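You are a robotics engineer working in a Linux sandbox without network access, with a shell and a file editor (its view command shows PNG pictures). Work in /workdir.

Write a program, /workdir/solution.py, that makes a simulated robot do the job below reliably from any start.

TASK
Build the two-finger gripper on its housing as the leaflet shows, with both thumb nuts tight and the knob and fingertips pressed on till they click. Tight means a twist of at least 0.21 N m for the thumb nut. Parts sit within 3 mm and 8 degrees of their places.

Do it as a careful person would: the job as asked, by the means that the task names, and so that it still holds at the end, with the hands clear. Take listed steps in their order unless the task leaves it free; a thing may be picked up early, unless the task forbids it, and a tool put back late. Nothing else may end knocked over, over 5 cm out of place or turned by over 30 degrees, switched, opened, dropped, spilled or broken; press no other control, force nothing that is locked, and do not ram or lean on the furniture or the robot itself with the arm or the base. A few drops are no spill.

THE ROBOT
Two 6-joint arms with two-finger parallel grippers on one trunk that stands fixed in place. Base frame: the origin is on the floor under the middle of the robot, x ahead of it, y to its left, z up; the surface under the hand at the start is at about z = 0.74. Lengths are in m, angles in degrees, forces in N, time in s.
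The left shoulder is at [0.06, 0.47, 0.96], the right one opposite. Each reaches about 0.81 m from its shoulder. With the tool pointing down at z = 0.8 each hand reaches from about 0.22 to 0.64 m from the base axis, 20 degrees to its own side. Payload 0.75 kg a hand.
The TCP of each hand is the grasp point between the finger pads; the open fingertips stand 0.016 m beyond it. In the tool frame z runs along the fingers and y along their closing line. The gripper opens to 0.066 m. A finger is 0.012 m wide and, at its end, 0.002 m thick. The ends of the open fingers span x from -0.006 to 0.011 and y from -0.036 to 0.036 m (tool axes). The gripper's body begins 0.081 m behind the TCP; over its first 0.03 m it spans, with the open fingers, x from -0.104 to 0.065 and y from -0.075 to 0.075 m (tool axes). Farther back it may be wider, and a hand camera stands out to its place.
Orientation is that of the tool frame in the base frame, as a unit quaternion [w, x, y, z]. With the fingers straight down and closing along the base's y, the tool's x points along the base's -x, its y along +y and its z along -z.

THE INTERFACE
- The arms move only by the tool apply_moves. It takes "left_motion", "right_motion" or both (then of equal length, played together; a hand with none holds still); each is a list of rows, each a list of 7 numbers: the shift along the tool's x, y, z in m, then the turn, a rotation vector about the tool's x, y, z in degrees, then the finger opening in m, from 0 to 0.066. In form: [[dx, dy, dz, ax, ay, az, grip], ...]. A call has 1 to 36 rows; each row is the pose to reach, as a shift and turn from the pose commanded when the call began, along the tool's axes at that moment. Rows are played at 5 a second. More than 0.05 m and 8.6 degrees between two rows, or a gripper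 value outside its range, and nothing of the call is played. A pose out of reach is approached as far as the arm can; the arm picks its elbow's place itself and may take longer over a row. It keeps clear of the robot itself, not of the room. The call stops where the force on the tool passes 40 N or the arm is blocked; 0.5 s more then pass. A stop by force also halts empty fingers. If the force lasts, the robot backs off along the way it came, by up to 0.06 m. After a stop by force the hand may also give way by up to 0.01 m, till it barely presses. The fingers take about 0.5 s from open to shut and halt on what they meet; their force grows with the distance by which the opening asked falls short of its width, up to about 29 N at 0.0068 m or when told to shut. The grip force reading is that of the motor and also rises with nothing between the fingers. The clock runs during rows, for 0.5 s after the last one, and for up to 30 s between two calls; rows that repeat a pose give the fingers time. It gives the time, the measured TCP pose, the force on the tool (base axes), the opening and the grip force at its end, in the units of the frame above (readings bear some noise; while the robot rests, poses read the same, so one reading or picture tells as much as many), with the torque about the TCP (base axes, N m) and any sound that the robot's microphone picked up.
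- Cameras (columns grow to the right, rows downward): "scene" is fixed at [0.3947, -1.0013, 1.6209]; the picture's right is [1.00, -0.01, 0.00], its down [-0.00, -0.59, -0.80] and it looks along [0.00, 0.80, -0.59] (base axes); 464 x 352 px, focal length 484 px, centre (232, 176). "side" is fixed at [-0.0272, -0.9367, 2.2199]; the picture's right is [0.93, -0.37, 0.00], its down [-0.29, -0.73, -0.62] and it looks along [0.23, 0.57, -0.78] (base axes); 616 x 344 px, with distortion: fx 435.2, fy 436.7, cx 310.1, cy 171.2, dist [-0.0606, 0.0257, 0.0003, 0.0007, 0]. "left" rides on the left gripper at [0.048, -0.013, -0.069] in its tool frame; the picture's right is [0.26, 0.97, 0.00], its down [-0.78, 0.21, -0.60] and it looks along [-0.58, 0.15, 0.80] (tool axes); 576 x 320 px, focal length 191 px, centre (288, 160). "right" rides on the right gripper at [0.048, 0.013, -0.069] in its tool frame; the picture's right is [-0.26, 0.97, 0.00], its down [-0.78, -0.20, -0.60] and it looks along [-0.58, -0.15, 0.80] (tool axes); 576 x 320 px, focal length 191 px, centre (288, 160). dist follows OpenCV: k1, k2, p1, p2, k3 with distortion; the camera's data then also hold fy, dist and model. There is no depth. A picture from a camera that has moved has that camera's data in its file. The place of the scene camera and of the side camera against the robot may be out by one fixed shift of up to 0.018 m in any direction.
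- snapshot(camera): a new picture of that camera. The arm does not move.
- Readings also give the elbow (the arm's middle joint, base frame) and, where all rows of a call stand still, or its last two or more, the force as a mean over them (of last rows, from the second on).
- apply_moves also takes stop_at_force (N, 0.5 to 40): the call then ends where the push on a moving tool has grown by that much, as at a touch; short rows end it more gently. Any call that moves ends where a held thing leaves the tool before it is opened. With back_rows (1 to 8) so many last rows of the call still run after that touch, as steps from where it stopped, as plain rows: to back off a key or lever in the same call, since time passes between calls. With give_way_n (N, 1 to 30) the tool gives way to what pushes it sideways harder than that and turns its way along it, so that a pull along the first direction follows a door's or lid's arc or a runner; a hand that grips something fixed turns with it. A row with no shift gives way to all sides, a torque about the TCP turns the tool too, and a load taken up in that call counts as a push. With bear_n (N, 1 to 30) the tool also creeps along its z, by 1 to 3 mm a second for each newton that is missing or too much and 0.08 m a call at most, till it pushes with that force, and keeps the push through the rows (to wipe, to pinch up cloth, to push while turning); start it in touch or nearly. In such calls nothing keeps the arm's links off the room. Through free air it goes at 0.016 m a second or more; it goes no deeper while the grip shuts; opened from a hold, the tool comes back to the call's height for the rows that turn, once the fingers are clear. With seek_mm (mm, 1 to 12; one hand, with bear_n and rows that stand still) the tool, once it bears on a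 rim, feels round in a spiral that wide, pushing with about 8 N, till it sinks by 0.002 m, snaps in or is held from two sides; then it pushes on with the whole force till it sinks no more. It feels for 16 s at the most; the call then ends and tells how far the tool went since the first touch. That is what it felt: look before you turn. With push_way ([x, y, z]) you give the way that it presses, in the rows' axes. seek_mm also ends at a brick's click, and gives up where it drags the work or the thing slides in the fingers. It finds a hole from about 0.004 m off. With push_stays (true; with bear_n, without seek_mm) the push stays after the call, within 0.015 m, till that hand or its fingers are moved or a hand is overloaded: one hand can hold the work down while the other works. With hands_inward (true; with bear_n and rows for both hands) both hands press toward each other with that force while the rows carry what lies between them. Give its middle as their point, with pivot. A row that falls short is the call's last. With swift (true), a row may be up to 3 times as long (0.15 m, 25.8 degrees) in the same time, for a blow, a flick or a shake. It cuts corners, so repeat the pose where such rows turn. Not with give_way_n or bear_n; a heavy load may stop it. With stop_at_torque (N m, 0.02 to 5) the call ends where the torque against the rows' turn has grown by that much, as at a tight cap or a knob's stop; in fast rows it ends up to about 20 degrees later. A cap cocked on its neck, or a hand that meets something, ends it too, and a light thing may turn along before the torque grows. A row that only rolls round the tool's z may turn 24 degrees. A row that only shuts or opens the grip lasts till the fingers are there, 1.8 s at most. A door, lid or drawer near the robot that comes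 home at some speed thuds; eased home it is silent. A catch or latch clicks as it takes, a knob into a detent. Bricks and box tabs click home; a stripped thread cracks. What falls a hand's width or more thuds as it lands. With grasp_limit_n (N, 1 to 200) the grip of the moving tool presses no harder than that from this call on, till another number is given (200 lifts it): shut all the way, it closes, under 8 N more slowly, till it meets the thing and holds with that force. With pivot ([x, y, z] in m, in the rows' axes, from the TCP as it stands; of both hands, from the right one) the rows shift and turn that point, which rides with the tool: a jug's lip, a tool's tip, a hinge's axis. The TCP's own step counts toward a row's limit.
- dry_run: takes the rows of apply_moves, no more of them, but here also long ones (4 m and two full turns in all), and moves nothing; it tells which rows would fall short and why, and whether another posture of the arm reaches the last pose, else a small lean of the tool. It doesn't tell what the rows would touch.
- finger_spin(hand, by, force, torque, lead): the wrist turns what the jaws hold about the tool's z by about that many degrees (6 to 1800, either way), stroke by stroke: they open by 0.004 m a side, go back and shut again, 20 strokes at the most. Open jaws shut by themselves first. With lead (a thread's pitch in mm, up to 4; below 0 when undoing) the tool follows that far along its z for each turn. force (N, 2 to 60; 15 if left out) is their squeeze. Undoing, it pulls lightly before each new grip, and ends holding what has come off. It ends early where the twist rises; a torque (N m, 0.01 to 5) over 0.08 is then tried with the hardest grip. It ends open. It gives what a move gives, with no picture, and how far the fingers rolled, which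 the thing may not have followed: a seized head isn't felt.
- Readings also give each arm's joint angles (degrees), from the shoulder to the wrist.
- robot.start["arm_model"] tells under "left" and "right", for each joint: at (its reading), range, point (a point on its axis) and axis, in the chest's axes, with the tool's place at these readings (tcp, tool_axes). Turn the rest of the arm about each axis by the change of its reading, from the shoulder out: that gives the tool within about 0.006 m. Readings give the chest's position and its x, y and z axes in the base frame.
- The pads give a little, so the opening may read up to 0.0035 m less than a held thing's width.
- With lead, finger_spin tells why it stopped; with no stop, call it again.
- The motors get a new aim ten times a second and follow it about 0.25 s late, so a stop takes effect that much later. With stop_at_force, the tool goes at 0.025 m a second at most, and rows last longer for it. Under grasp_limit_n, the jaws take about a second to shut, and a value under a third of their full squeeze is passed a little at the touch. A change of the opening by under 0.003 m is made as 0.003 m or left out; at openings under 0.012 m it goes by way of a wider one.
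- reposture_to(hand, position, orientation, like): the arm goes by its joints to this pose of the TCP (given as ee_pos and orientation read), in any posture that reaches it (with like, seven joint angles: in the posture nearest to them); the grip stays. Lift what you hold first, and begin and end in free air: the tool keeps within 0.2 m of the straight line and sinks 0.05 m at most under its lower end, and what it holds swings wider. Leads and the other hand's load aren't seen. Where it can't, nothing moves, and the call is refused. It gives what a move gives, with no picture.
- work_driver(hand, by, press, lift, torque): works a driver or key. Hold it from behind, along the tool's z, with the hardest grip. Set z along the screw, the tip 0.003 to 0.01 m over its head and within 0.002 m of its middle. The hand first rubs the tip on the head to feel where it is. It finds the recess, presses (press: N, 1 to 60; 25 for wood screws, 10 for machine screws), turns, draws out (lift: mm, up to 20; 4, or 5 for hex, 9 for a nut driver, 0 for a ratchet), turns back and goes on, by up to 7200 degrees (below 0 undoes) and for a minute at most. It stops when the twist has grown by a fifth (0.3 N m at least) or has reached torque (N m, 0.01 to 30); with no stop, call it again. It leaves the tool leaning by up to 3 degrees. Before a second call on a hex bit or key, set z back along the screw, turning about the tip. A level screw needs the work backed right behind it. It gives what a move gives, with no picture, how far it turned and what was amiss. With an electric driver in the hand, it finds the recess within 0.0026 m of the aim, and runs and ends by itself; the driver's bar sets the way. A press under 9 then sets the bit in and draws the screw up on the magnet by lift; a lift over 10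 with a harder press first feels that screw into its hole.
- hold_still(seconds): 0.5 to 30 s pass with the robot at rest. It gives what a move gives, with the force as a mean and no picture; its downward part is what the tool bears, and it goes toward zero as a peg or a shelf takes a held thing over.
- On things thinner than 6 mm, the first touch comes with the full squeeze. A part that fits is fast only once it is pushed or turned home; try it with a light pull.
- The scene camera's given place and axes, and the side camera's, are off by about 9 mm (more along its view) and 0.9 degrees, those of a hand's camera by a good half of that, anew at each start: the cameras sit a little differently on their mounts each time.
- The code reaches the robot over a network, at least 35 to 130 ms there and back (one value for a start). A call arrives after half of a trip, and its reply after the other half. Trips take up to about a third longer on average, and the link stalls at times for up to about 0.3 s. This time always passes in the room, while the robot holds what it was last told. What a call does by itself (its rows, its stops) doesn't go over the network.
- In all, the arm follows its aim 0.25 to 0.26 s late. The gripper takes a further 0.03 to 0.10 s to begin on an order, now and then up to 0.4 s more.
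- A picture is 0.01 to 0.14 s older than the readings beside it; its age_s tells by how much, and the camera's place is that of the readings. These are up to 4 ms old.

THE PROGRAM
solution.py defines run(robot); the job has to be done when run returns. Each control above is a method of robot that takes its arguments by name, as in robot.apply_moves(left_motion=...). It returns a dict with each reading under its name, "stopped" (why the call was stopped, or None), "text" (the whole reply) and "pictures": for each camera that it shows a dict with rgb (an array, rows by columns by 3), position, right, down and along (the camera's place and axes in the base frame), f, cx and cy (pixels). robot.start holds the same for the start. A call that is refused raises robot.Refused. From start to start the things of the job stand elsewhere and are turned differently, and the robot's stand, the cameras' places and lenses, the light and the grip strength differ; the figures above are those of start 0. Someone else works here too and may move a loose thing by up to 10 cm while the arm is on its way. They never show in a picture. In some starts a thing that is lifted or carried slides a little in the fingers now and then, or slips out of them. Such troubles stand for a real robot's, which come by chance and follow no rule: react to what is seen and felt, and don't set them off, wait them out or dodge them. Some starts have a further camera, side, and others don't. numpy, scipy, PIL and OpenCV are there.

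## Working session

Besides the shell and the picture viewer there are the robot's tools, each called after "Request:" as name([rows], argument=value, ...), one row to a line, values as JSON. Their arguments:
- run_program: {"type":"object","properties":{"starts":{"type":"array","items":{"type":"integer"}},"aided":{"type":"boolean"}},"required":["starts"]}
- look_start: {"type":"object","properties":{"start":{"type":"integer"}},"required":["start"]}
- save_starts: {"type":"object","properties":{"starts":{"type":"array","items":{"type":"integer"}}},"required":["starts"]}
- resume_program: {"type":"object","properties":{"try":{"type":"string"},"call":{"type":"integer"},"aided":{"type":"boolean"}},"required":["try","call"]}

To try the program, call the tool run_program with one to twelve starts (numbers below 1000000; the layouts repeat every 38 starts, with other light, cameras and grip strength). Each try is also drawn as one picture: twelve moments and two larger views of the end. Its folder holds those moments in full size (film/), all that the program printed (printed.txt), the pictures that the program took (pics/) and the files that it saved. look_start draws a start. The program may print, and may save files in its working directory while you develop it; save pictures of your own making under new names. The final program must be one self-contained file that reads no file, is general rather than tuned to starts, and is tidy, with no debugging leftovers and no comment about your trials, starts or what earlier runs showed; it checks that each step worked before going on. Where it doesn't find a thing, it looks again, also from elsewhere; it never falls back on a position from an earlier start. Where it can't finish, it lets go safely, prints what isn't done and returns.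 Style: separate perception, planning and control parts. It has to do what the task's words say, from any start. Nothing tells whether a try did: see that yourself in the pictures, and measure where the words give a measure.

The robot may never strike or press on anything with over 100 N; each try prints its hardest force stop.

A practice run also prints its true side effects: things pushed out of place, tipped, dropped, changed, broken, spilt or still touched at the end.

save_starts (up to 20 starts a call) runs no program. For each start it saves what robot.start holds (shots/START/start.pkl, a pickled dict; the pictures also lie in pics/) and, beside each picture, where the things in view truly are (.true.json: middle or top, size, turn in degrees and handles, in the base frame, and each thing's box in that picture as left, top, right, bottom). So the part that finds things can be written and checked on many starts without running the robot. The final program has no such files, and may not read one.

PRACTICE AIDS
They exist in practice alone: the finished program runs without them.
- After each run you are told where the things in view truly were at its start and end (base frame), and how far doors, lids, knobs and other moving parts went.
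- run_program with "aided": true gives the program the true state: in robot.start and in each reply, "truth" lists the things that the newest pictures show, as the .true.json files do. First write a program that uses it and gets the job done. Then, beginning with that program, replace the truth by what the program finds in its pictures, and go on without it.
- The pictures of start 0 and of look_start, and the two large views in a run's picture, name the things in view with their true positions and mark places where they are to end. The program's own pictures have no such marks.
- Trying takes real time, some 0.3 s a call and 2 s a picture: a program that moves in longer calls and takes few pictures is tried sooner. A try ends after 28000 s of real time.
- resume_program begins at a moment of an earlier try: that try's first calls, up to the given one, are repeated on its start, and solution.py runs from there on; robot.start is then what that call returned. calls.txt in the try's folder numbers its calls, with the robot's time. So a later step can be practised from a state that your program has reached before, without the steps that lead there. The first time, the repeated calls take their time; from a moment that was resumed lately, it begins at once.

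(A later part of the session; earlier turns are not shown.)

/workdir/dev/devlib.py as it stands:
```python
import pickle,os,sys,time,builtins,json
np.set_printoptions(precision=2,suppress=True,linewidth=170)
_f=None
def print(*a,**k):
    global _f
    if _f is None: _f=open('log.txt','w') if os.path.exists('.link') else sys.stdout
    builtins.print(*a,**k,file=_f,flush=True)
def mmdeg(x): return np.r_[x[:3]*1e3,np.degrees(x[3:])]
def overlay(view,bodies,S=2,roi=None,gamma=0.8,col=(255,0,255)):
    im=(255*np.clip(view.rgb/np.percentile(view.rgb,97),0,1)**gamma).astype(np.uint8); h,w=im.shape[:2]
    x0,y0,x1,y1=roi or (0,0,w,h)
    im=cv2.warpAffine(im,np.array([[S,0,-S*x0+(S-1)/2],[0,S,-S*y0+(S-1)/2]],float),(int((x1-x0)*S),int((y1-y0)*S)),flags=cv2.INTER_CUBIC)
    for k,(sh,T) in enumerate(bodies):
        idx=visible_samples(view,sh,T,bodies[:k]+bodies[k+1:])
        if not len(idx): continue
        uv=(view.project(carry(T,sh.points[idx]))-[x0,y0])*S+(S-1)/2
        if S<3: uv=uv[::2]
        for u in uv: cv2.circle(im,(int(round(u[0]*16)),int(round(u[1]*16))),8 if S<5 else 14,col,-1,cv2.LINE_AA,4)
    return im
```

```bash
cd /workdir; cat dev/mk.sh; cat dev/hooks.py; cat src/j_job.py
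```

```text
#!/bin/bash
# usage: mk.sh ["extra python"] -> solution.py (dev build);  mk.sh final -> clean build
cd /workdir
if [ "$1" = final ]; then cat src/[a-z]*.py | grep -v '#D$' > solution.py
else (cat src/[a-z]*.py; grep -v -E '^(_f=None|def print|    global _f|    if _f is None|    builtins.print)' dev/devlib.py; cat dev/hooks.py; echo "$1") > solution.py; fi
python3 -c "compile(open('solution.py').read(),'s','exec')"
LOG=[]; CALLS=[0]; CHECK=[]; _nf=None
def note(*a):
    global _nf
    if _nf is None: _nf=open('log.txt','w') if os.path.exists('.link') else sys.stdout
    builtins.print(*a,file=_nf,flush=True)
def sound(r): return ' '.join(l for l in r['text'].split('\n') if not l.startswith(('time','left_','right_','chest','left joints','right joints','stops so far'))).replace('; the commanded pose is now the measured one','')
def record(cell,v,fits=None,T0=None):
    LOG.append(dict(tag=sys._getframe(2).f_code.co_name+'/'+sys._getframe(3).f_code.co_name,side=v.arm.side,call=CALLS[0],f=v.focal,T=v.T.copy(),tool=v.tool.copy(),q=v.q,g=v.opening,read=v.read_pose,reply={k:x for k,x in v.arm.reply.items() if k!='pictures'},pic={k:x for k,x in LASTPIC[0].items() if k!='rgb'},
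        jpg=cv2.imencode('.webp',v.rgb,[cv2.IMWRITE_WEBP_QUALITY,101])[1],things=[(t.kind.name,t.pose(v),isinstance(t.parent,Arm)) for t in cell.scene.things if not t.gone()]))
    with open('log.pks','ab') as f: pickle.dump(LOG[-1],f)
    LOG[-1]=None
    if fits: note('  see #%d'%(len(LOG)-1),mmdeg(twist_between(T0,v.T,T0[:3,3]))[:3] if T0 is not None else '',' '.join('%s %.2f'%(t.kind.name[:8],f.quality) for t,f in fits.items() if f.seen>5 and isinstance(t,Thing) and (f.quality<.45 and (t.parent is None or t.kind is RACK) or isinstance(t.parent,Arm) or t.kind is HOUSING)))
LASTPIC=[None]; BEGAN=time.time(); LIMIT=4300
class Counting:
    def __init__(s,r): s._r=r; s.start=r.start; s.Refused=r.Refused
    def __getattr__(s,n):
        f=getattr(s._r,n)
        def g(**k):
            if time.time()-BEGAN>LIMIT: raise TimeoutError('watchdog')
            CALLS[0]+=1; r=f(**k)
            if n=='snapshot': LASTPIC[0]=dict(r['pictures'][k['camera']],truth=r.get('truth'))
            elif 'heard' in r['text'] or r['stopped']: note('    [call %d] %s'%(CALLS[0],sound(r)[:160]))
            return r
        return g
def checkpoint(job):
    c=job.cell; sc=c.scene; ix=lambda p:None if p is None else p.side if isinstance(p,Arm) else sc.things.index(p)
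    CHECK.append(dict(call=CALLS[0],done=len(job.done),placed={SEATS.index(s):ix(t) for s,t in job.placed.items()},parked=[a.side for a in c.parked],doubted=[ix(t) for t in c.doubted],P=sc.P.copy(),table=sc.table,leaf=sc.fixtures[1][1],
        things=[(ix(t.parent),{k:v for k,v in vars(t).items() if k not in('kind','shape','parent')}) for t in sc.things],
        arms={s:({k:v for k,v in vars(a).items() if k not in('robot','slack','reply')},a.slack.x.copy(),a.slack.P.copy(),sc.last_posture[a],{k:v for k,v in a.reply.items() if k!='pictures'}) for s,a in c.arms.items()},start=START[0]))
    pickle.dump(CHECK,open('check.pkl','wb')); note('CHECKPOINT',len(job.done),'call',CALLS[0])
START=[None]
def revive(robot,ck):
    robot.start=ck['start']; job=Job(Cell(robot)); c=job.cell; sc=c.scene; CALLS[0]=ck['call']
    ob=lambda i:None if i is None else c.arms[i] if isinstance(i,str) else sc.things[i]
    for t,(p,d) in zip(sc.things,ck['things']): t.parent=ob(p); vars(t).update(d)
    for s,(d,x,P,lp,rep) in ck['arms'].items(): a=c.arms[s]; vars(a).update(d); a.slack.x,a.slack.P,sc.last_posture[a],a.reply=x,P,lp,rep
    sc.P,sc.table=ck['P'],ck['table']; sc.fixtures[1:]=[(LEAFLET,ck['leaf'])]; c.surveyed=True; c.parked={ob(s) for s in ck['parked']}; c.doubted={ob(i) for i in ck['doubted']}
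    job.done=SEATS[:ck['done']]; job.placed={SEATS[k]:ob(i) for k,i in ck['placed'].items()}
    return job
RESUME=None; STOP=None
def run(robot):
    robot=Counting(robot); t0=time.time()
    if RESUME: job=revive(robot,[c for c in pickle.load(open('/workdir/runs/%s/check.pkl'%RESUME[0],'rb')) if c['done']==RESUME[1]][0])
    else: job=Job(Cell(robot))
    START[0]=dict(robot.start,pictures={s:dict(p,rgb=None) for s,p in robot.start['pictures'].items()}); pickle.dump(START[0],open('start.pkl','wb'))
    if STOP: del SEATS[STOP:]
    try: job.build()
    except Exception as e:
        import traceback; note(traceback.format_exc()); builtins.print('FAILED at',len(job.done),repr(e))
    try: job.withdraw()
    except Exception: import traceback; note(traceback.format_exc())
    note('END',len(job.done),'real %.0f s, cpu %.0f s'%(time.time()-t0,time.process_time()))


# ======================================================================================
# Control: taking parts and putting them down
# ======================================================================================

def take(cell, part, plan):
    """Grips a part as planned and lifts it. Returns the arm."""
    scene, hold, arm = cell.scene, plan.hold, cell.use(plan.side)
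    part.local = part.local @ inverse(part.pose()) @ plan.start

    def goal(height):
        return raised(part.pose() @ hold.local, height)

    cell.travel(arm, goal(HOVER), hold.opening(8 * MM))
    cell.confirm(arm, part)
    arm.glide(goal(HOVER - 10 * MM))
    if not arm.glide(goal(4 * MM), grip=hold.opening(6 * MM), rest=1) or np.abs(arm.error(goal(4 * MM), PAD)[:3]).max() > 6 * MM:
        cell.doubted.add(part)
        raise Setback(f"the hand did not get down to the {part.kind.name}")
    cell.confirm(arm, part)
    arm.step(goal(0))
    arm.settle(goal(0), spread([0.8, 0.8, 1.0], 1.0))
    arm.set_grip(0)
    if arm.opening > hold.span + 1.5 * MM:
        arm.set_grip(0)
    note('  closed %.1f' % (arm.opening * 1e3), arm.reply[arm.side + '_grip_force'], mmdeg(arm.error(goal(0), PAD))) #D
    if not hold.width - 4.5 * MM < arm.opening < hold.span + 2 * MM:
        arm.set_grip(hold.opening(8 * MM))
        cell.doubted.add(part)
        raise Setback(f"the fingers did not close on the {part.kind.name}")
    scene.hand_over(part, arm)
    part.local = frame([0, -carry(part.local @ hold.local, PAD)[1], 0]) @ part.local
    scene.loosen(part, spread([0.4, 0.4, 0.3], [0.7, 1.0, 1.0 if part.kind.period else 0.01]))
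    if not hold.exact:
        twist = twist_between(part.local, inverse(hold.squared), PAD)
        part.local = twisted(part.local, 0.6 * twist * [0, 0, 0, 1, 1, 1], PAD)
        scene.loosen(part, 0.4 * np.abs(twist) * [0, 0, 0, 1, 1, 1] + spread(0.5, 0.5), frame(PAD))
    cell.rise(arm, HOVER + max(part.rim - part.pose()[2, 3], 0))
    before = part.local.copy() #D
    cell.see(arm)
    note('  in hand', mmdeg(twist_between(before, part.local, PAD))) #D
    return arm


def lower(arm, goal, point, push, lowest):
    """Goes down toward a tool pose until something bears the push, a click is heard or point is at lowest above it.

    Returns how high the point then is.
    """
    wanted = height = -arm.error(goal, point)[2]
    idle, clicks, softness = np.clip(arm.force[2] + 1, -2, 2), arm.clicks, arm.softness(point)[0]
    out = [] #D
    while height > lowest and arm.clicks == clicks:
        lead = height - wanted
        if lead > 3 * MM + push * softness or lead > 3 * MM and arm.force[2] > idle + push:
            break
        wanted = min(wanted, height) - (2.5 if lead < 8 * MM else 3.5) * MM
        borne = np.clip(2 * (lead - 2 * MM), 0, height - wanted)
        going = arm.bear(raised(goal, wanted + borne), point, borne / softness)
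        height = -arm.error(goal, point)[2]
        e = arm.error(goal, point); out.append('%.1f/%.0f(%.1f,%.1f)%.0f' % (height * 1e3, (height - wanted) * 1e3, -e[0] * 1e3, -e[1] * 1e3, arm.force[2]) + ('r%.0f' % (arm.force[:2] @ unit(arm.pose()[:2, 3] - SHOULDERS[arm.side][:2])) if height - wanted > 4 * MM else '') + sound(arm.reply)) #D
        if not going:
            break
    note('  lower', ' '.join(out if len(out) < 12 else out[:4] + ['..'] + out[-7:])) #D
    if height - wanted > 3 * MM:
        arm.step(raised(goal, height - 1 * MM), free=False)
    return height


def set_down(cell, arm, part, pose):
    """Stands the held part on the table at a pose."""
    def goal(height):
        return raised(pose, height + TABLE - carry(pose, part.shape.corners)[:, 2].min()) @ inverse(part.local)

    cell.travel(arm, goal(HOVER))
    cell.see(arm)
    arm.glide(goal(4 * MM))
    lower(arm, goal(0), part.local[:3, 3], 3, -8 * MM)
    cell.check_hold(arm)
    stood = part.pose()
    arm.set_grip(arm.opening + 12 * MM)
    cell.scene.put(part, None, about_z(yaw_of(stood), [*stood[:2, 3], TABLE]),
                   spread([1.5, 1.5, 0.05], [0.02, 0.02, 2 if part.kind.period else 0.01]))
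    cell.rise(arm, HOVER)
    cell.confirm(arm, part)


# ======================================================================================
# Control: screwing a thumb nut down
# ======================================================================================

class NutRunner:
    """Runs a nut that stands on its stud down in strokes, and tightens it."""

    TIGHT, AIM = 0.24, 0.29

    def __init__(self, cell, seat, nut):
        self.cell, self.seat, self.nut = cell, seat, nut
        self.strokes = plan_strokes(self.axis(), cell.obstacles([nut]))
        if self.strokes is None:
            raise Setback("no hand can turn the thumb nut")
        self.arm = cell.use(self.strokes.side)
        note('STROKES', self.arm.side, self.strokes.lean, self.strokes.headings[[0, -1]]) #D

    def axis(self):
        return self.cell.housing.pose() @ frame(self.nut.local[:3, 3])

    def gap(self):
        return self.nut.local[2, 3] - self.seat.local[2, 3]

    def tool(self, heading, firm=False):
        return self.strokes.tool(self.axis(), heading, firm)

    def look(self):
        self.cell.scene.loosen(self.nut, spread([0.02, 0.02, 0.6], 0.01))
        self.cell.confirm(self.arm, self.cell.housing)

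    def come_down(self, heading, firm=False):
        self.cell.travel(self.arm, raised(self.tool(heading, firm), 25 * MM), self.strokes.hold.opening(Strokes.GAP))
        self.look()
        self.arm.glide(self.tool(heading, firm), rest=1)
        self.look()

    def grip(self, heading, firm=False):
        self.arm.settle(self.tool(heading, firm), spread([0.8, 0.8, 1.5], 1), tries=4)
        self.arm.set_grip(0)
        if abs(self.arm.opening - self.strokes.hold.width + 1.5 * MM) > 3.5 * MM:
            self.let_go()
            raise Setback("the fingers did not close on the thumb nut")

    def let_go(self):
        return self.arm.set_grip(self.strokes.hold.opening(Strokes.GAP))

    def sweep(self, headings, sink=0.0, **options):
        """Carries the hand round the nut. False where it was stopped."""
        arm = self.arm
        if self.strokes.lean:
            return arm.follow([arm.joints_for(raised(self.tool(h), -sink)) for h in headings[1:]], free=False, **options)
        if sink:
            arm.step(raised(self.tool(headings[0]), -sink), free=False)
        return arm.roll(headings[0] - headings[-1], 22 if options.pop("swift", False) else 8, **options)

    def run_down(self):
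        """Strokes until the twist rises. Returns the angle that the hand turned."""
        headings, turned = self.strokes.headings, 0.0
        self.come_down(headings[0])
        while True:
            self.grip(headings[0])
            free = self.sweep(headings, 2 * MM * (self.gap() > self.seat.release - 1 * MM), stop_at_torque=0.1)
            angle = (headings[0] - self.strokes.heading(self.axis(), self.arm.pose()) + 20) % 360 - 20
            note('  stroke %.0f gap %.1f' % (angle, self.gap() * 1e3), mmdeg(self.arm.error(self.tool(headings[0] - angle), PAD))[:3], self.arm.force, self.arm.moment, 'g %.1f' % (self.arm.opening * 1e3), sound(self.arm.reply)) #D
            turned += angle
            self.nut.local = raised(self.nut.local, -min(THREAD_PITCH * angle / 360, max(self.gap(), 0)))
            if not self.let_go() or not free or turned > 2600:
                self.cell.rise(self.arm, 25 * MM)
                self.look()
                return turned
            self.sweep(headings[::-1], swift=True)
            self.look()

    def tighten(self):
        """Turns on in short steps. Returns the twist reached, against what the empty hand reads on the same way."""
        arm, headings = self.arm, self.strokes.headings
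        headings = headings[max(len(headings) // 2 - 3, 0)] - np.arange(0, min(46, np.ptp(headings) + 1), 5)
        self.come_down(headings[0], True)

        def turn_to(heading):
            return arm.follow([arm.joints_for(self.tool(heading, True))], free=False)

        idle = []
        for heading in headings[1:]:
            turn_to(heading)
            idle.append(arm.moment[2])
        for heading in headings[-2::-3]:
            turn_to(heading)
        arm.step(self.tool(headings[0], True))
        self.grip(headings[0], True)
        twist = 0.0
        out = [] #D
        for heading in headings[1:]:
            going = turn_to(heading)
            astray = np.linalg.norm(arm.error(self.tool(self.strokes.heading(self.axis(), arm.pose()), True), PAD)[:2])
            twist = max(twist, arm.moment[2] - np.mean(idle))
            out.append('%.0f:M%.2f e%.1f F%.0f%s' % (wrap(headings[0] - self.strokes.heading(self.axis(), arm.pose())), arm.moment[2], astray * 1e3, np.hypot(*arm.force[:2]), sound(arm.reply))) #D
            if twist > self.AIM or astray > 3.5 * MM or not going:
                break
        note('  tighten %.2f idle' % twist, np.array(idle), ' | '.join(out)) #D
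        self.let_go()
        self.cell.rise(arm, 25 * MM)
        self.look()
        return twist

    def run(self):
        turned = 0.0
        for _ in range(8):
            turned += self.run_down()
            note('  run down %.0f gap %.1f' % (turned, self.gap() * 1e3)) #D
            if self.gap() < 1.8 * MM and any(self.tighten() > enough for enough in (self.AIM - 0.02, self.TIGHT)):
                return
            if turned > 2600:
                break
        raise Setback("the thumb nut did not get tight")


# ======================================================================================
# The job
# ======================================================================================

NUDGES = np.array([(0, 0, 0), (0, 0, 0), (0.8, 0, 0), (-0.8, 0, 0), (0, 0.8, 0), (0, -0.8, 0)]) * MM
HOME = 3.5 * MM
ELBOW_ROOM = Shape(block("white", 180, 180, 0, 10), spacing=200)


class Job:
    """Builds the gripper, seat by seat in the leaflet's order."""

    def __init__(self, cell):
        self.cell, self.scene, self.housing = cell, cell.scene, cell.housing
        self.placed, self.done = {}, []
        self.plan, self.failed = None, []

    def build(self):
        if not self.cell.surveyed:
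            self.cell.survey()
        for seat in SEATS[len(self.done):]:
            checkpoint(self) #D
            self.failed = []
< truncated lines 287-334 >
... where the sliding part under it has come to lie."""
        if not seat.on:
            return seat.local
        shift = (self.placed[seat.on].local @ inverse(seat.on.local) @ seat.local)[:2, 3] - seat.local[:2, 3]
        return frame(np.r_[shift, 0]) @ seat.local

    def goals(self, seat):
        return alike(seat.kind, self.housing.pose() @ raised(self.place_of(seat), seat.release))

    def spots(self, part):
        return free_spots(part.kind, self.cell.obstacles([part]), self.scene.table)

    def fetch(self, seat):
        """Gets a part for a seat into a hand. Returns the arm, the part and its goal."""
        cell, rise = self.cell, seat.entry + 16 * MM
        for arm in cell.arms.values():
            part = cell.held(arm)
            if part:
                hold = self.plan.hold = copy.copy(self.plan.hold)
                hold.local = inverse(part.local)
                cost, goal = best_stance(arm.side, hold, self.goals(seat), cell.obstacles(), 2.5 * MM, rise)
                if part.kind is seat.kind and hold.exact and self.plan not in self.failed and cost < 10:
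                    return cell.use(arm.side), part, goal
                self.put_away(arm, part)
        for _ in range(8):
            parts = [t for t in self.scene.things if t.kind is seat.kind and not t.gone() and t not in self.placed.values()]
            if not parts:
                raise Setback(f"the {seat.kind.name} was not found")
            early = self.shut_in(seat)
            part, self.plan, direct = (*early, False) if early else self.choose(seat, parts, rise)
            note('INSTALL' if direct else 'MOVE', part.kind.name, self.plan.side, 'lean', self.plan.hold.lean, 'cant', self.plan.hold.cant, self.plan.hold.skew, 'w', self.plan.hold.width, 'cost %.1f' % self.plan.cost, 't %.0f' % cell.arms[self.plan.side].reply['time']) #D
            arm = take(cell, part, self.plan)
            if direct:
                return arm, part, self.plan.goal
            set_down(cell, arm, part, self.plan.goal)
        raise Setback(f"the {seat.kind.name} could not be taken to its place")

    def put_away(self, arm, part):
        """Stands the held part on the table; one that has swung far in the fingers, as nearly upright as the hand can."""
        hold, spots = copy.copy(self.plan.hold), self.spots(part)
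        swing = twist_between(part.local, inverse(hold.squared), PAD) * [0, 0, 0, 1, 1, 1]
        for share in (0, 0.3, 0.6, 1):
            hold.local = inverse(twisted(part.local, share * swing, PAD))
            pose = plan_set_down(arm.side, hold, spots, self.cell.obstacles())
            if pose is not None:
                return set_down(self.cell, self.cell.use(arm.side), part, pose @ hold.local @ part.local)
        raise Setback(f"there is no room to put the {part.kind.name} down")

    def loose(self):
        return [t for t in self.scene.things if t.parent is None and t.kind.grips and not t.lost]

    def choose(self, seat, parts, rise):
        """The next transfer: of a part to its seat, else to a spot that suits better, else of a thing that is in the way."""
        cell, kind, goals = self.cell, seat.kind, self.goals(seat)
        options = []
        for part in parts:
            plan = plan_transfer(kind, alike(kind, part.pose()), goals, rise, cell.obstacles([part]), self.failed)
            options += [(plan.cost, part, plan, True)] if plan else []
        for part in parts if not options or min(o[0] for o in options) > 11 else ():
            legs = plan_staging(kind, part.pose(), self.spots(part), goals, rise, cell.obstacles([part]))
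            if legs:
                options.append((max(leg.cost + leg.hold.cost for leg in legs) + 4, part, legs[0], False))
        if options:
            return min(options, key=lambda o: o[0])[1:]
        for part in parts:
            fixed = cell.obstacles(self.loose() + [part])
            legs = plan_staging(kind, part.pose(), free_spots(kind, fixed, self.scene.table), goals, rise, fixed)
            for other in self.loose() if legs else ():
                if other is not part and hinders((other.shape, other.pose()), kind, legs):
                    kept = cell.obstacles(more=[(ELBOW_ROOM, legs[0].start), (ELBOW_ROOM, legs[0].goal)])
                    plan = plan_removal(other.kind, other.pose(), free_spots(other.kind, kept, self.scene.table), cell.obstacles([other]))
                    if plan:
                        return other, plan, False
        raise Setback(f"the {kind.name} can't be reached")

    def shut_in(self, seat):
        """A part that will be hard to get at once a seat is filled, and a transfer that takes it away. None if there is none."""
        cell, filled = self.cell, (seat.kind.shape, self.housing.pose() @ seat.local)
        wanted = [later.kind for later in SEATS[SEATS.index(seat) + 1:]]
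        for part in self.loose():
            if part.kind in wanted and np.linalg.norm(part.middle() - self.housing.middle()) < 0.26:
                then = min([t.cost for t in ways_to_take(part.kind, part.pose(), cell.obstacles([part], [filled]))] + [np.inf])
                plan = then > 8 and plan_removal(part.kind, part.pose(), self.spots(part), cell.obstacles([part]))
                if plan and plan.cost < then - 3:
                    return part, plan
        return None

    def fit(self, seat, arm, part, goal):
        """Puts the held part into its seat and lets go."""
        cell, housing = self.cell, self.housing
        way_round = frame(R=(inverse(housing.pose()) @ goal)[:3, :3])
        if seat.on:
            self.scene.loosen(self.placed[seat.on], spread([1.2, 0.2, 0.1], 0.2))

        def place():
            return frame(self.place_of(seat)[:3, 3]) @ way_round

        def tool(height):
            return housing.pose() @ raised(place(), height) @ inverse(part.local)

        def gap():
            return twist_between(housing.pose() @ place(), part.pose(), part.pose()[:3, 3])

        clear = max(seat.entry + 16 * MM, self.scene.with_load(housing).high[2] + 10 * MM - seat.local[2, 3])
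        cell.travel(arm, drawn_in(arm.side, tool(clear), 0, 0))
        cell.confirm(arm, housing)
        arm.glide(tool(seat.entry + 11 * MM))
        for nudge in NUDGES:
            arm.step(tool(seat.entry + 7 * MM), rest=1)
            seen = cell.confirm(arm, housing).get(part, Fit())
            if 0 < seen.quality < FAIR - 0.1 or not self.has_room(arm, tool(seat.release)):
                self.failed.append(self.plan)
                raise Setback(f"the {part.kind.name} has shifted too far in the fingers")
            for height in (4 * MM, 2 * MM):
                arm.step(frame(nudge) @ tool(seat.entry + height))
            arm.settle(frame(nudge) @ tool(seat.entry + 2 * MM), spread([0.5, 0.5, 1.3], 0.7), part.local[:3, 3])
            note('  entry', mmdeg(arm.error(frame(nudge) @ tool(seat.entry + 2 * MM), part.local[:3, 3]))) #D
            above = arm.pose()[2, 3]
            if self.insert(seat, arm, part, frame(nudge) @ tool(0)):
                break
            seen = cell.see(arm).get(part, Fit())
            note('  DOWN', mmdeg(gap())) #D
            if self.is_home(seat, gap()) and not 0 < seen.quality < FAIR - 0.1:
                break
            cell.rise(arm, above + 8 * MM - arm.pose()[2, 3])
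        else:
            self.failed.append(self.plan)
            raise Setback(f"the {part.kind.name} did not go in")
        if seat.how == "screw":
            self.start_thread(arm, part)
        height = 0 if part.clicked or seat.how not in ("click", "screw") else gap()[2]
        self.let_go(arm)
        self.lodge(seat, part, raised(place(), height))
        cell.rise(arm, HOVER)
        self.inspect(seat, part, arm)

    def insert(self, seat, arm, part, goal):
        """Brings the held part down into its seat. True where its depth or its click leaves no doubt that it is in."""
        point, clicks = part.local[:3, 3], arm.clicks
        engaged = {"slide": HOME, "click": seat.entry / 2}.get(seat.how)
        height = lower(arm, goal, point, 5, seat.release if seat.how == "drop" else -6 * MM)
        self.cell.check_hold(arm)
        if engaged and height > engaged and arm.clicks == clicks:
            arm.seek(8, 3)
            height = -arm.error(goal, point)[2]
            note('  SEEK', -mmdeg(arm.error(goal, point)), sound(arm.reply)[:150]) #D
        if seat.how == "click" and height < engaged and arm.clicks == clicks:
            lower(arm, goal, point, 24, -2 * MM)
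        self.cell.check_hold(arm)
        part.clicked = seat.how == "click" and arm.clicks > clicks
        return part.clicked or seat.how == "slide" and height < engaged

    def let_go(self, arm):
        """Opens the fingers as wide as there is room for, and keeps them clear of the part."""
        pose, obstacles = arm.pose(), self.cell.obstacles()
        openings = [self.plan.hold.opening(gap * MM) for gap in (7, 4.5, 2.5)]
        rooms = [obstacles.clearance([raised(pose, h) for h in (0, 0.012, 0.03)], *hand_points(o), 1.5 * MM) for o in openings]
        arm.set_grip(next(o for o, room in zip(openings, rooms) if room > rooms[-1] - 0.3 * MM))
        note('  let go', mmdeg(arm.error(pose, PAD))) if np.abs(arm.error(pose, PAD)[:2]).max() > 1.2 * MM else 0 #D
        arm.settle(raised(pose, 2 * MM), spread([1.3, 1.3, 6], 3), tries=2)

    def lodge(self, seat, part, place):
        self.scene.put(part, self.housing, place, spread([0.3, 0.3, 2], [0.5, 0.5, 1 if part.kind.period else 0.01]))
        self.placed[seat] = part

    def has_room(self, arm, tool):
        return reachable(arm.side, tool, -2 * MM) and self.cell.obstacles().clearance(tool, *hand_points(arm.opening + 2 * MM)) > -2 * MM

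    @staticmethod
    def is_home(seat, gap):
        """Whether a held part that is this far from its place may be let go."""
        highest = {"click": seat.entry / 2 + 1 * MM, "drop": seat.entry - 4 * MM, "screw": seat.entry}.get(seat.how, HOME)
        lowest = seat.release - 2.5 * MM if seat.how == "screw" else -np.inf
        return (lowest < gap[2] < highest and np.linalg.norm(gap[3:5]) < np.radians(8)
                and np.linalg.norm(gap[:2]) < (1.8 if seat.how in ("screw", "click") else 3.2) * MM)

    def start_thread(self, arm, nut):
        """Gives the held nut its first turn, as far as the hand has room."""
        obstacles, outline = self.cell.obstacles(), hand_points(self.plan.hold.opening(Strokes.GAP))
        path = []
        for angle in range(0, 121, 8):
            tool = raised(nut.pose(), -2 * MM) @ about_z(-angle) @ inverse(nut.local)
            if not reachable(arm.side, np.array([tool, raised(tool, HOVER)])).all() or obstacles.clearance(tool, *outline) < 1.5 * MM:
                break
            path.append(arm.joints_for(tool))
        if path:
            arm.follow(path, free=False)
        note('  first stroke', 8 * len(path), arm.force, arm.moment, sound(arm.reply)) #D

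    def inspect(self, seat, part, arm=None):
        """Makes sure by sight that a part sits in its place: from where the hand that let it go is, and if need be from elsewhere."""
        scene, place = self.scene, part.local

        def judge(view):
            before, results = scene.state(), []
            for lift in np.arange(0, seat.entry + 3 * MM, 5 * MM):
                self.lodge(seat, part, raised(place, lift))
                fits = scene.observe(view)
                fit = fits.get(part, Fit())
                results.append((fit.quality - 0.08 * (lift > 0) if fit.seen > 5 else -1, scene.state()))
                record(self.cell, view, fits) if not lift else 0 #D
                scene.restore(before)
                if results[0][0] > SURE:
                    break
            quality, state = max(results, key=lambda r: r[0])
            if quality > FAIR:
                scene.restore(state)
            note('  SEATED', part.kind.name, mmdeg(twist_between(seat.local, part.local, seat.local[:3, 3]))[:3], *['%.2f' % r[0] for r in results]) #D
            return quality

        def stands_high():
            return part.local[2, 3] - seat.local[2, 3] > 3.3 * MM and seat.how not in ("click", "screw")

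        quality = judge(arm.look()) if arm else 0
        if quality < FAIR + 0.05 or stands_high():
            quality = max([quality] + [judge(view) for view in self.cell.views_of(part.middle(), 0.09, 2)])
        if 0 <= quality < FAIR - 0.04:
            del self.placed[seat]
            scene.put(part, None, part.pose(), spread(1, 1))
            part.lost = True
            raise Setback(f"the {part.kind.name} is not in its place")
        if stands_high():
            del self.placed[seat]
            part.rim = self.housing.pose()[2, 3] + seat.local[2, 3] + seat.entry - 20 * MM
            raise Setback(f"the {part.kind.name} is not all the way in")

    def press(self, seat, part):
        """Presses on a part with the shut fingers until it clicks."""
        cell = self.cell

        def top():
            return carry(self.housing.pose(), np.r_[part.local[:2, 3], seat.local[2, 3] + part.shape.high[2]])

        plan = plan_press(top(), cell.obstacles([part]))
        if plan is None:
            raise Setback(f"no hand can press the {part.kind.name} on")
        side, pose, point = plan
        arm = cell.use(side)

        def tool(height):
            return frame(top() + height * UP - pose[:3, :3] @ point, pose[:3, :3])

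        cell.travel(arm, tool(seat.entry + 22 * MM), 0.03)
        self.scene.loosen(part, spread([0.3, 0.3, 1], 0.3))
        cell.confirm(arm, self.housing)
        arm.set_grip(0)
        arm.glide(tool(seat.entry + 3 * MM))
        arm.settle(tool(seat.entry + 3 * MM), spread([1, 1, 1.5], 1.5), point)
        clicks = arm.clicks
        height = lower(arm, tool(0), point, 27, -4 * MM)
        cell.rise(arm, HOVER)
        arm.set_grip(0.04)
        part.local = raised(part.local, seat.local[2, 3] - part.local[2, 3])
        self.inspect(seat, part, arm)
        part.clicked = arm.clicks > clicks or max(height, part.local[2, 3] - seat.local[2, 3]) < 1 * MM
        if not part.clicked:
            raise Setback(f"the {part.kind.name} did not click")

    def withdraw(self):
        """Stands down whatever a hand still holds, and takes both hands out of the way."""
        self.draw_back() if len(self.done) < len(SEATS) else None
        for arm in self.cell.arms.values():
            try:
                if self.cell.held(arm):
                    self.put_away(arm, self.cell.held(arm))
                self.cell.park(arm)
            except Setback as setback:
                print(f"The {arm.side} hand is not out of the way: {setback}.")


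def run(robot):
    job = Job(Cell(robot))
    try:
        job.build()
    except Exception as trouble:
        left = ", ".join(seat.kind.name for seat in SEATS[len(job.done):])
        print(f"Not finished: {trouble}. Not fitted: {left}.")
    job.withdraw()
```

```bash
cd /workdir; sed -n 195,262p src/j_job.py; cat src/i_cell.py
```

```text
        turned = 0.0
        for _ in range(8):
            turned += self.run_down()
            note('  run down %.0f gap %.1f' % (turned, self.gap() * 1e3)) #D
            if self.gap() < 1.8 * MM and any(self.tighten() > enough for enough in (self.AIM - 0.02, self.TIGHT)):
                return
            if turned > 2600:
                break
        raise Setback("the thumb nut did not get tight")


# ======================================================================================
# The job
# ======================================================================================

NUDGES = np.array([(0, 0, 0), (0, 0, 0), (0.8, 0, 0), (-0.8, 0, 0), (0, 0.8, 0), (0, -0.8, 0)]) * MM
HOME = 3.5 * MM
ELBOW_ROOM = Shape(block("white", 180, 180, 0, 10), spacing=200)


class Job:
    """Builds the gripper, seat by seat in the leaflet's order."""

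    def __init__(self, cell):
        self.cell, self.scene, self.housing = cell, cell.scene, cell.housing
        self.placed, self.done = {}, []
        self.plan, self.failed = None, []

    def build(self):
        if not self.cell.surveyed:
            self.cell.survey()
        for seat in SEATS[len(self.done):]:
            checkpoint(self) #D
            self.failed = []
            for tries_left in range(8, -1, -1):
                try:
                    self.complete(seat)
                    break
                except Setback as setback:
                    note('SETBACK', setback) #D
                    if not tries_left:
                        raise setback
                    self.draw_back()
            self.done.append(seat)

    def draw_back(self):
        for arm in self.cell.arms.values():
            if arm not in self.cell.parked:
                try:
                    self.cell.rise(arm, np.clip(0.92 - arm.pose()[2, 3], 0.015, 0.05))
                except Setback:
                    pass

    def complete(self, seat):
        cell = self.cell
        for part in self.scene.things:
            if part.kind is seat.kind and (part.lost or part in cell.doubted) and seat not in self.placed:
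                self.look_in_seat(seat, part)
        cell.find_lost((seat.kind, HOUSING, HOLDER))
        if self.housing.lost:
            raise Setback("the housing was not found")
        if seat not in self.placed:
            self.fit(seat, *self.fetch(seat))
        if seat.how == "screw":
            NutRunner(cell, seat, self.placed[seat]).run()
        elif seat.how == "click" and not self.placed[seat].clicked:
            self.press(seat, self.placed[seat])



# ======================================================================================
# Control: both arms among the things
# ======================================================================================

class Setback(Exception):
    """A step did not go as planned."""


class Cell:
    """The robot's arms and what is known of the things before it."""

    def __init__(self, robot):
        self.arms = {side: Arm(robot, side) for side in SHOULDERS}
        self.scene = scene = Scene(list(self.arms.values()))
        self.parked, self.doubted, self.surveyed = set(), set(), False
        self.housing = scene.add(HOUSING)
        for kind in INVENTORY:
            thing = scene.add(kind)
            for peg in PEGS if kind is HOLDER else ():
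                scene.put(scene.add(WASHER), thing, peg, spread([0.5, 0.5, 0.2], [0.3, 0.3, 0.01]))

    def held(self, arm):
        return next((t for t in self.scene.things if t.parent is arm and not t.lost), None)

    def obstacles(self, but=(), more=()):
        bodies = self.scene.fixtures + self.scene.standing(but) + list(more)
        if not self.surveyed:
            bodies.append((UNSEEN, frame(TABLE * UP)))
        elif self.housing.lost:
            top = self.scene.with_load(self.housing).high[2] / MM
            bodies.append((Shape(block("slate", 380, 300, 0, top), spacing=200), self.housing.pose()))
        return Obstacles(bodies)

    def outline(self, arm):
        points, margins = hand_points(max(arm.grip, arm.opening))
        part = self.held(arm)
        if part:
            load = carry(part.local, part.shape.points[::7])
            points, margins = np.vstack([points, load]), np.r_[margins, np.zeros(len(load))]
        return points, margins

    def check_hold(self, arm):
        part = self.held(arm)
        if part and arm.opening < min(np.ptp(part.shape.corners, axis=0).min(), min(g.width for g in part.kind.grips) * MM) / 2 + 0.5 * MM:
            self.scene.put(part, None, part.pose(), spread(1, 1))
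            part.lost = True
            raise Setback(f"the {part.kind.name} slipped out of the fingers")

    def rise(self, arm, height):
        """Lifts the hand straight up, or as near to that as it can reach."""
        arm.glide(drawn_in(arm.side, raised(arm.pose(), height), 0, 0), free=False)
        if not arm.anchored:
            arm.anchor()
        self.check_hold(arm)

    def travel(self, arm, goal, opening=None):
        if not arm.anchored:
            arm.anchor()
        if opening is not None:
            arm.grip = opening
        route = plan_route(arm.side, arm.pose(), goal, self.obstacles(), *self.outline(arm))
        if route is None:
            raise Setback("the hand has no free way")
        self.parked.discard(arm)
        arrived = arm.follow([q - arm.offsets for q in route], swift=True, rest=2)
        note('travel stopped', sound(arm.reply), arm.force, arm.opening) if not arrived else 0 #D
        self.check_hold(arm)
        if not arrived:
            raise Setback("the hand was stopped on its way")

    def park(self, arm):
        if arm not in self.parked:
            self.travel(arm, frame([0.30, SHOULDERS[arm.side][1], 1.03], leaning(0, 10)))
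            self.parked.add(arm)

    def sides(self):
        """Both sides, first that of an arm that is not parked."""
        return sorted(self.arms, key=lambda side: self.arms[side] in self.parked)

    def use(self, side):
        """The arm of that side, once the other is out of its way."""
        for arm in self.arms.values():
            if arm.side != side:
                self.park(arm)
        return self.arms[side]

    def see(self, arm, thing=None):
        """Takes a picture in, with an eye to the held part and to one more thing. Returns how well each thing fitted it."""
        self.check_hold(arm)
        scene, view, part = self.scene, arm.look(), self.held(arm)
        T0 = view.T.copy() #D
        scene.follow(arm, view.q)
        if part:
            scene.track(view, part)
        if thing:
            scene.catch(view, thing)
        fits = scene.observe(view)
        for seen, fit in fits.items():
            if isinstance(seen, Thing) and seen.parent is None and fit.seen > 15:
                (self.doubted.add if fit.quality < seen.least - 0.2 else self.doubted.discard)(seen)
        record(self, view, fits, T0) #D
        return fits

    def confirm(self, arm, thing):
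        """Looks at a thing and makes sure that it, and what stands near it, is where it was."""
        fits = self.see(arm, thing if thing.parent is None else thing.parent)
        fit = fits.get(thing, Fit())
        if fit.seen > 5 and fit.quality < thing.least:
            self.doubted.add(thing)
            raise Setback(f"the {thing.kind.name} is not where it was")
        if not self.held(arm) and any(np.linalg.norm(t.middle() - thing.middle()) < 0.12 for t in self.doubted):
            raise Setback(f"something beside the {thing.kind.name} is not where it was")
        return fits

    def sweep(self, height, swing):
        """Pictures of the whole table."""
        views = []
        for side in self.sides():
            arm = self.use(side)
            for pose in sweep_poses(side, height, swing) if not self.held(arm) else ():
                if self.obstacles().clearance(pose, *hand_points(FULL_OPENING)) > 12 * MM:
                    self.travel(arm, pose, FULL_OPENING)
                    views.append(arm.look())
                    record(self, views[-1]) #D
        return views

    def views_of(self, point, distance, count, sides=SHOULDERS):
        """Pictures of a point from several sides, by a hand that holds nothing."""
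        outlines = {side: hand_points(FULL_OPENING) for side in sides if not self.held(self.arms[side])}
        side, poses = viewpoints(point, distance, count, self.obstacles(), outlines)
        views = []
        for pose in poses:
            self.travel(self.use(side), pose, FULL_OPENING)
            views.append(self.arms[side].look())
            record(self, views[-1]) #D
        return views

    def survey(self):
        """Finds the housing, by it each arm's errors, and then everything else."""
        survey = Survey(self.scene)
        for height, swing in SWEEP_VARIANTS:
            survey.add(self.sweep(height, swing))
            if self.housing.lost and survey.locate(self.housing):
                for side in self.sides():
                    survey.calibrate(self.housing, self.views_of(self.housing.middle(), 0.14, 3, [side]))
                survey.lay_out(self.housing)
                self.surveyed = True
            if self.surveyed and self.identify(survey, WHOLE_TABLE):
                break
        if not self.surveyed:
            raise Setback("the housing was not found")

    def identify(self, survey, region):
        """Enters the lost things that a survey shows in a region, after a closer look where it leaves doubt."""
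        lost = [thing for thing in self.scene.things if thing.lost]
        for thing in lost:
            found = survey.candidates(thing, region)
            note('  find', thing.kind.name, *['%.0f e%.2f c%.2f %s' % (f.score, f.edges, f.colour, f.middle[:2] * 1e3) for f in found[:2]]) if not found or not found[0].certain or region is not WHOLE_TABLE else 0 #D
            if found and found[0].certain:
                survey.enter(thing, found[0])
        for thing in lost:
            tried = []
            while thing.lost and len(tried) < 3:
                fresh = [s.middle[:2] for s in survey.candidates(thing, region)
                         if s.score > 0 and all(np.linalg.norm(s.middle[:2] - place) > 0.025 for place in tried)]
                if not fresh:
                    break
                tried.append(fresh[0])
                survey.add(self.views_of(np.r_[fresh[0], TABLE + 0.01], 0.11 + thing.shape.radius / 2, 3))
                for sighting in survey.candidates(thing, around(fresh[0], 0.04))[:1]:
                    note('  again', thing.kind.name, '%.0f e%.2f c%.2f %s' % (sighting.score, sighting.edges, sighting.colour, sighting.middle[:2] * 1e3), sighting.likely) #D
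                    if sighting.likely:
                        survey.enter(thing, sighting)
        return not any(thing.lost for thing in lost)

    def find_lost(self, kinds):
        """Looks for what is in doubt, and for lost things of these kinds: round the last place, then on the whole table."""
        was = {thing: thing.middle() for thing in self.doubted}
        for thing in self.doubted:
            thing.lost, thing.searches = True, 0
        self.doubted, survey = set(), Survey(self.scene)
        wanted = [t for t in self.scene.things if t.lost and (t in was or t.kind in kinds) and t.searches < len(SWEEP_VARIANTS)]
        for thing in wanted:
            if thing.lost and thing.pose()[2, 3] > 0 and not thing.searches:
                place = thing.middle()[:2]
                survey.add(self.views_of(np.r_[place, TABLE], 0.21 if thing is self.housing else 0.155, 4))
                self.identify(survey, around(place, 0.15))
        wanted = [thing for thing in wanted if thing.lost]
        if wanted:
            height, swing = SWEEP_VARIANTS[wanted[0].searches]
            survey.add(self.sweep(height + 0.02, swing))
            self.identify(survey, WHOLE_TABLE)
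            for thing in wanted:
                thing.searches = (thing.searches + 1) * thing.lost
        for thing, middle in was.items():
            note('REFOUND', thing.kind.name, thing.lost, (thing.middle() - middle) * 1e3) #D
            if not thing.lost and np.linalg.norm(thing.middle() - middle) < 4 * MM:
                thing.least = max(thing.least - 0.12, 0.15)
```

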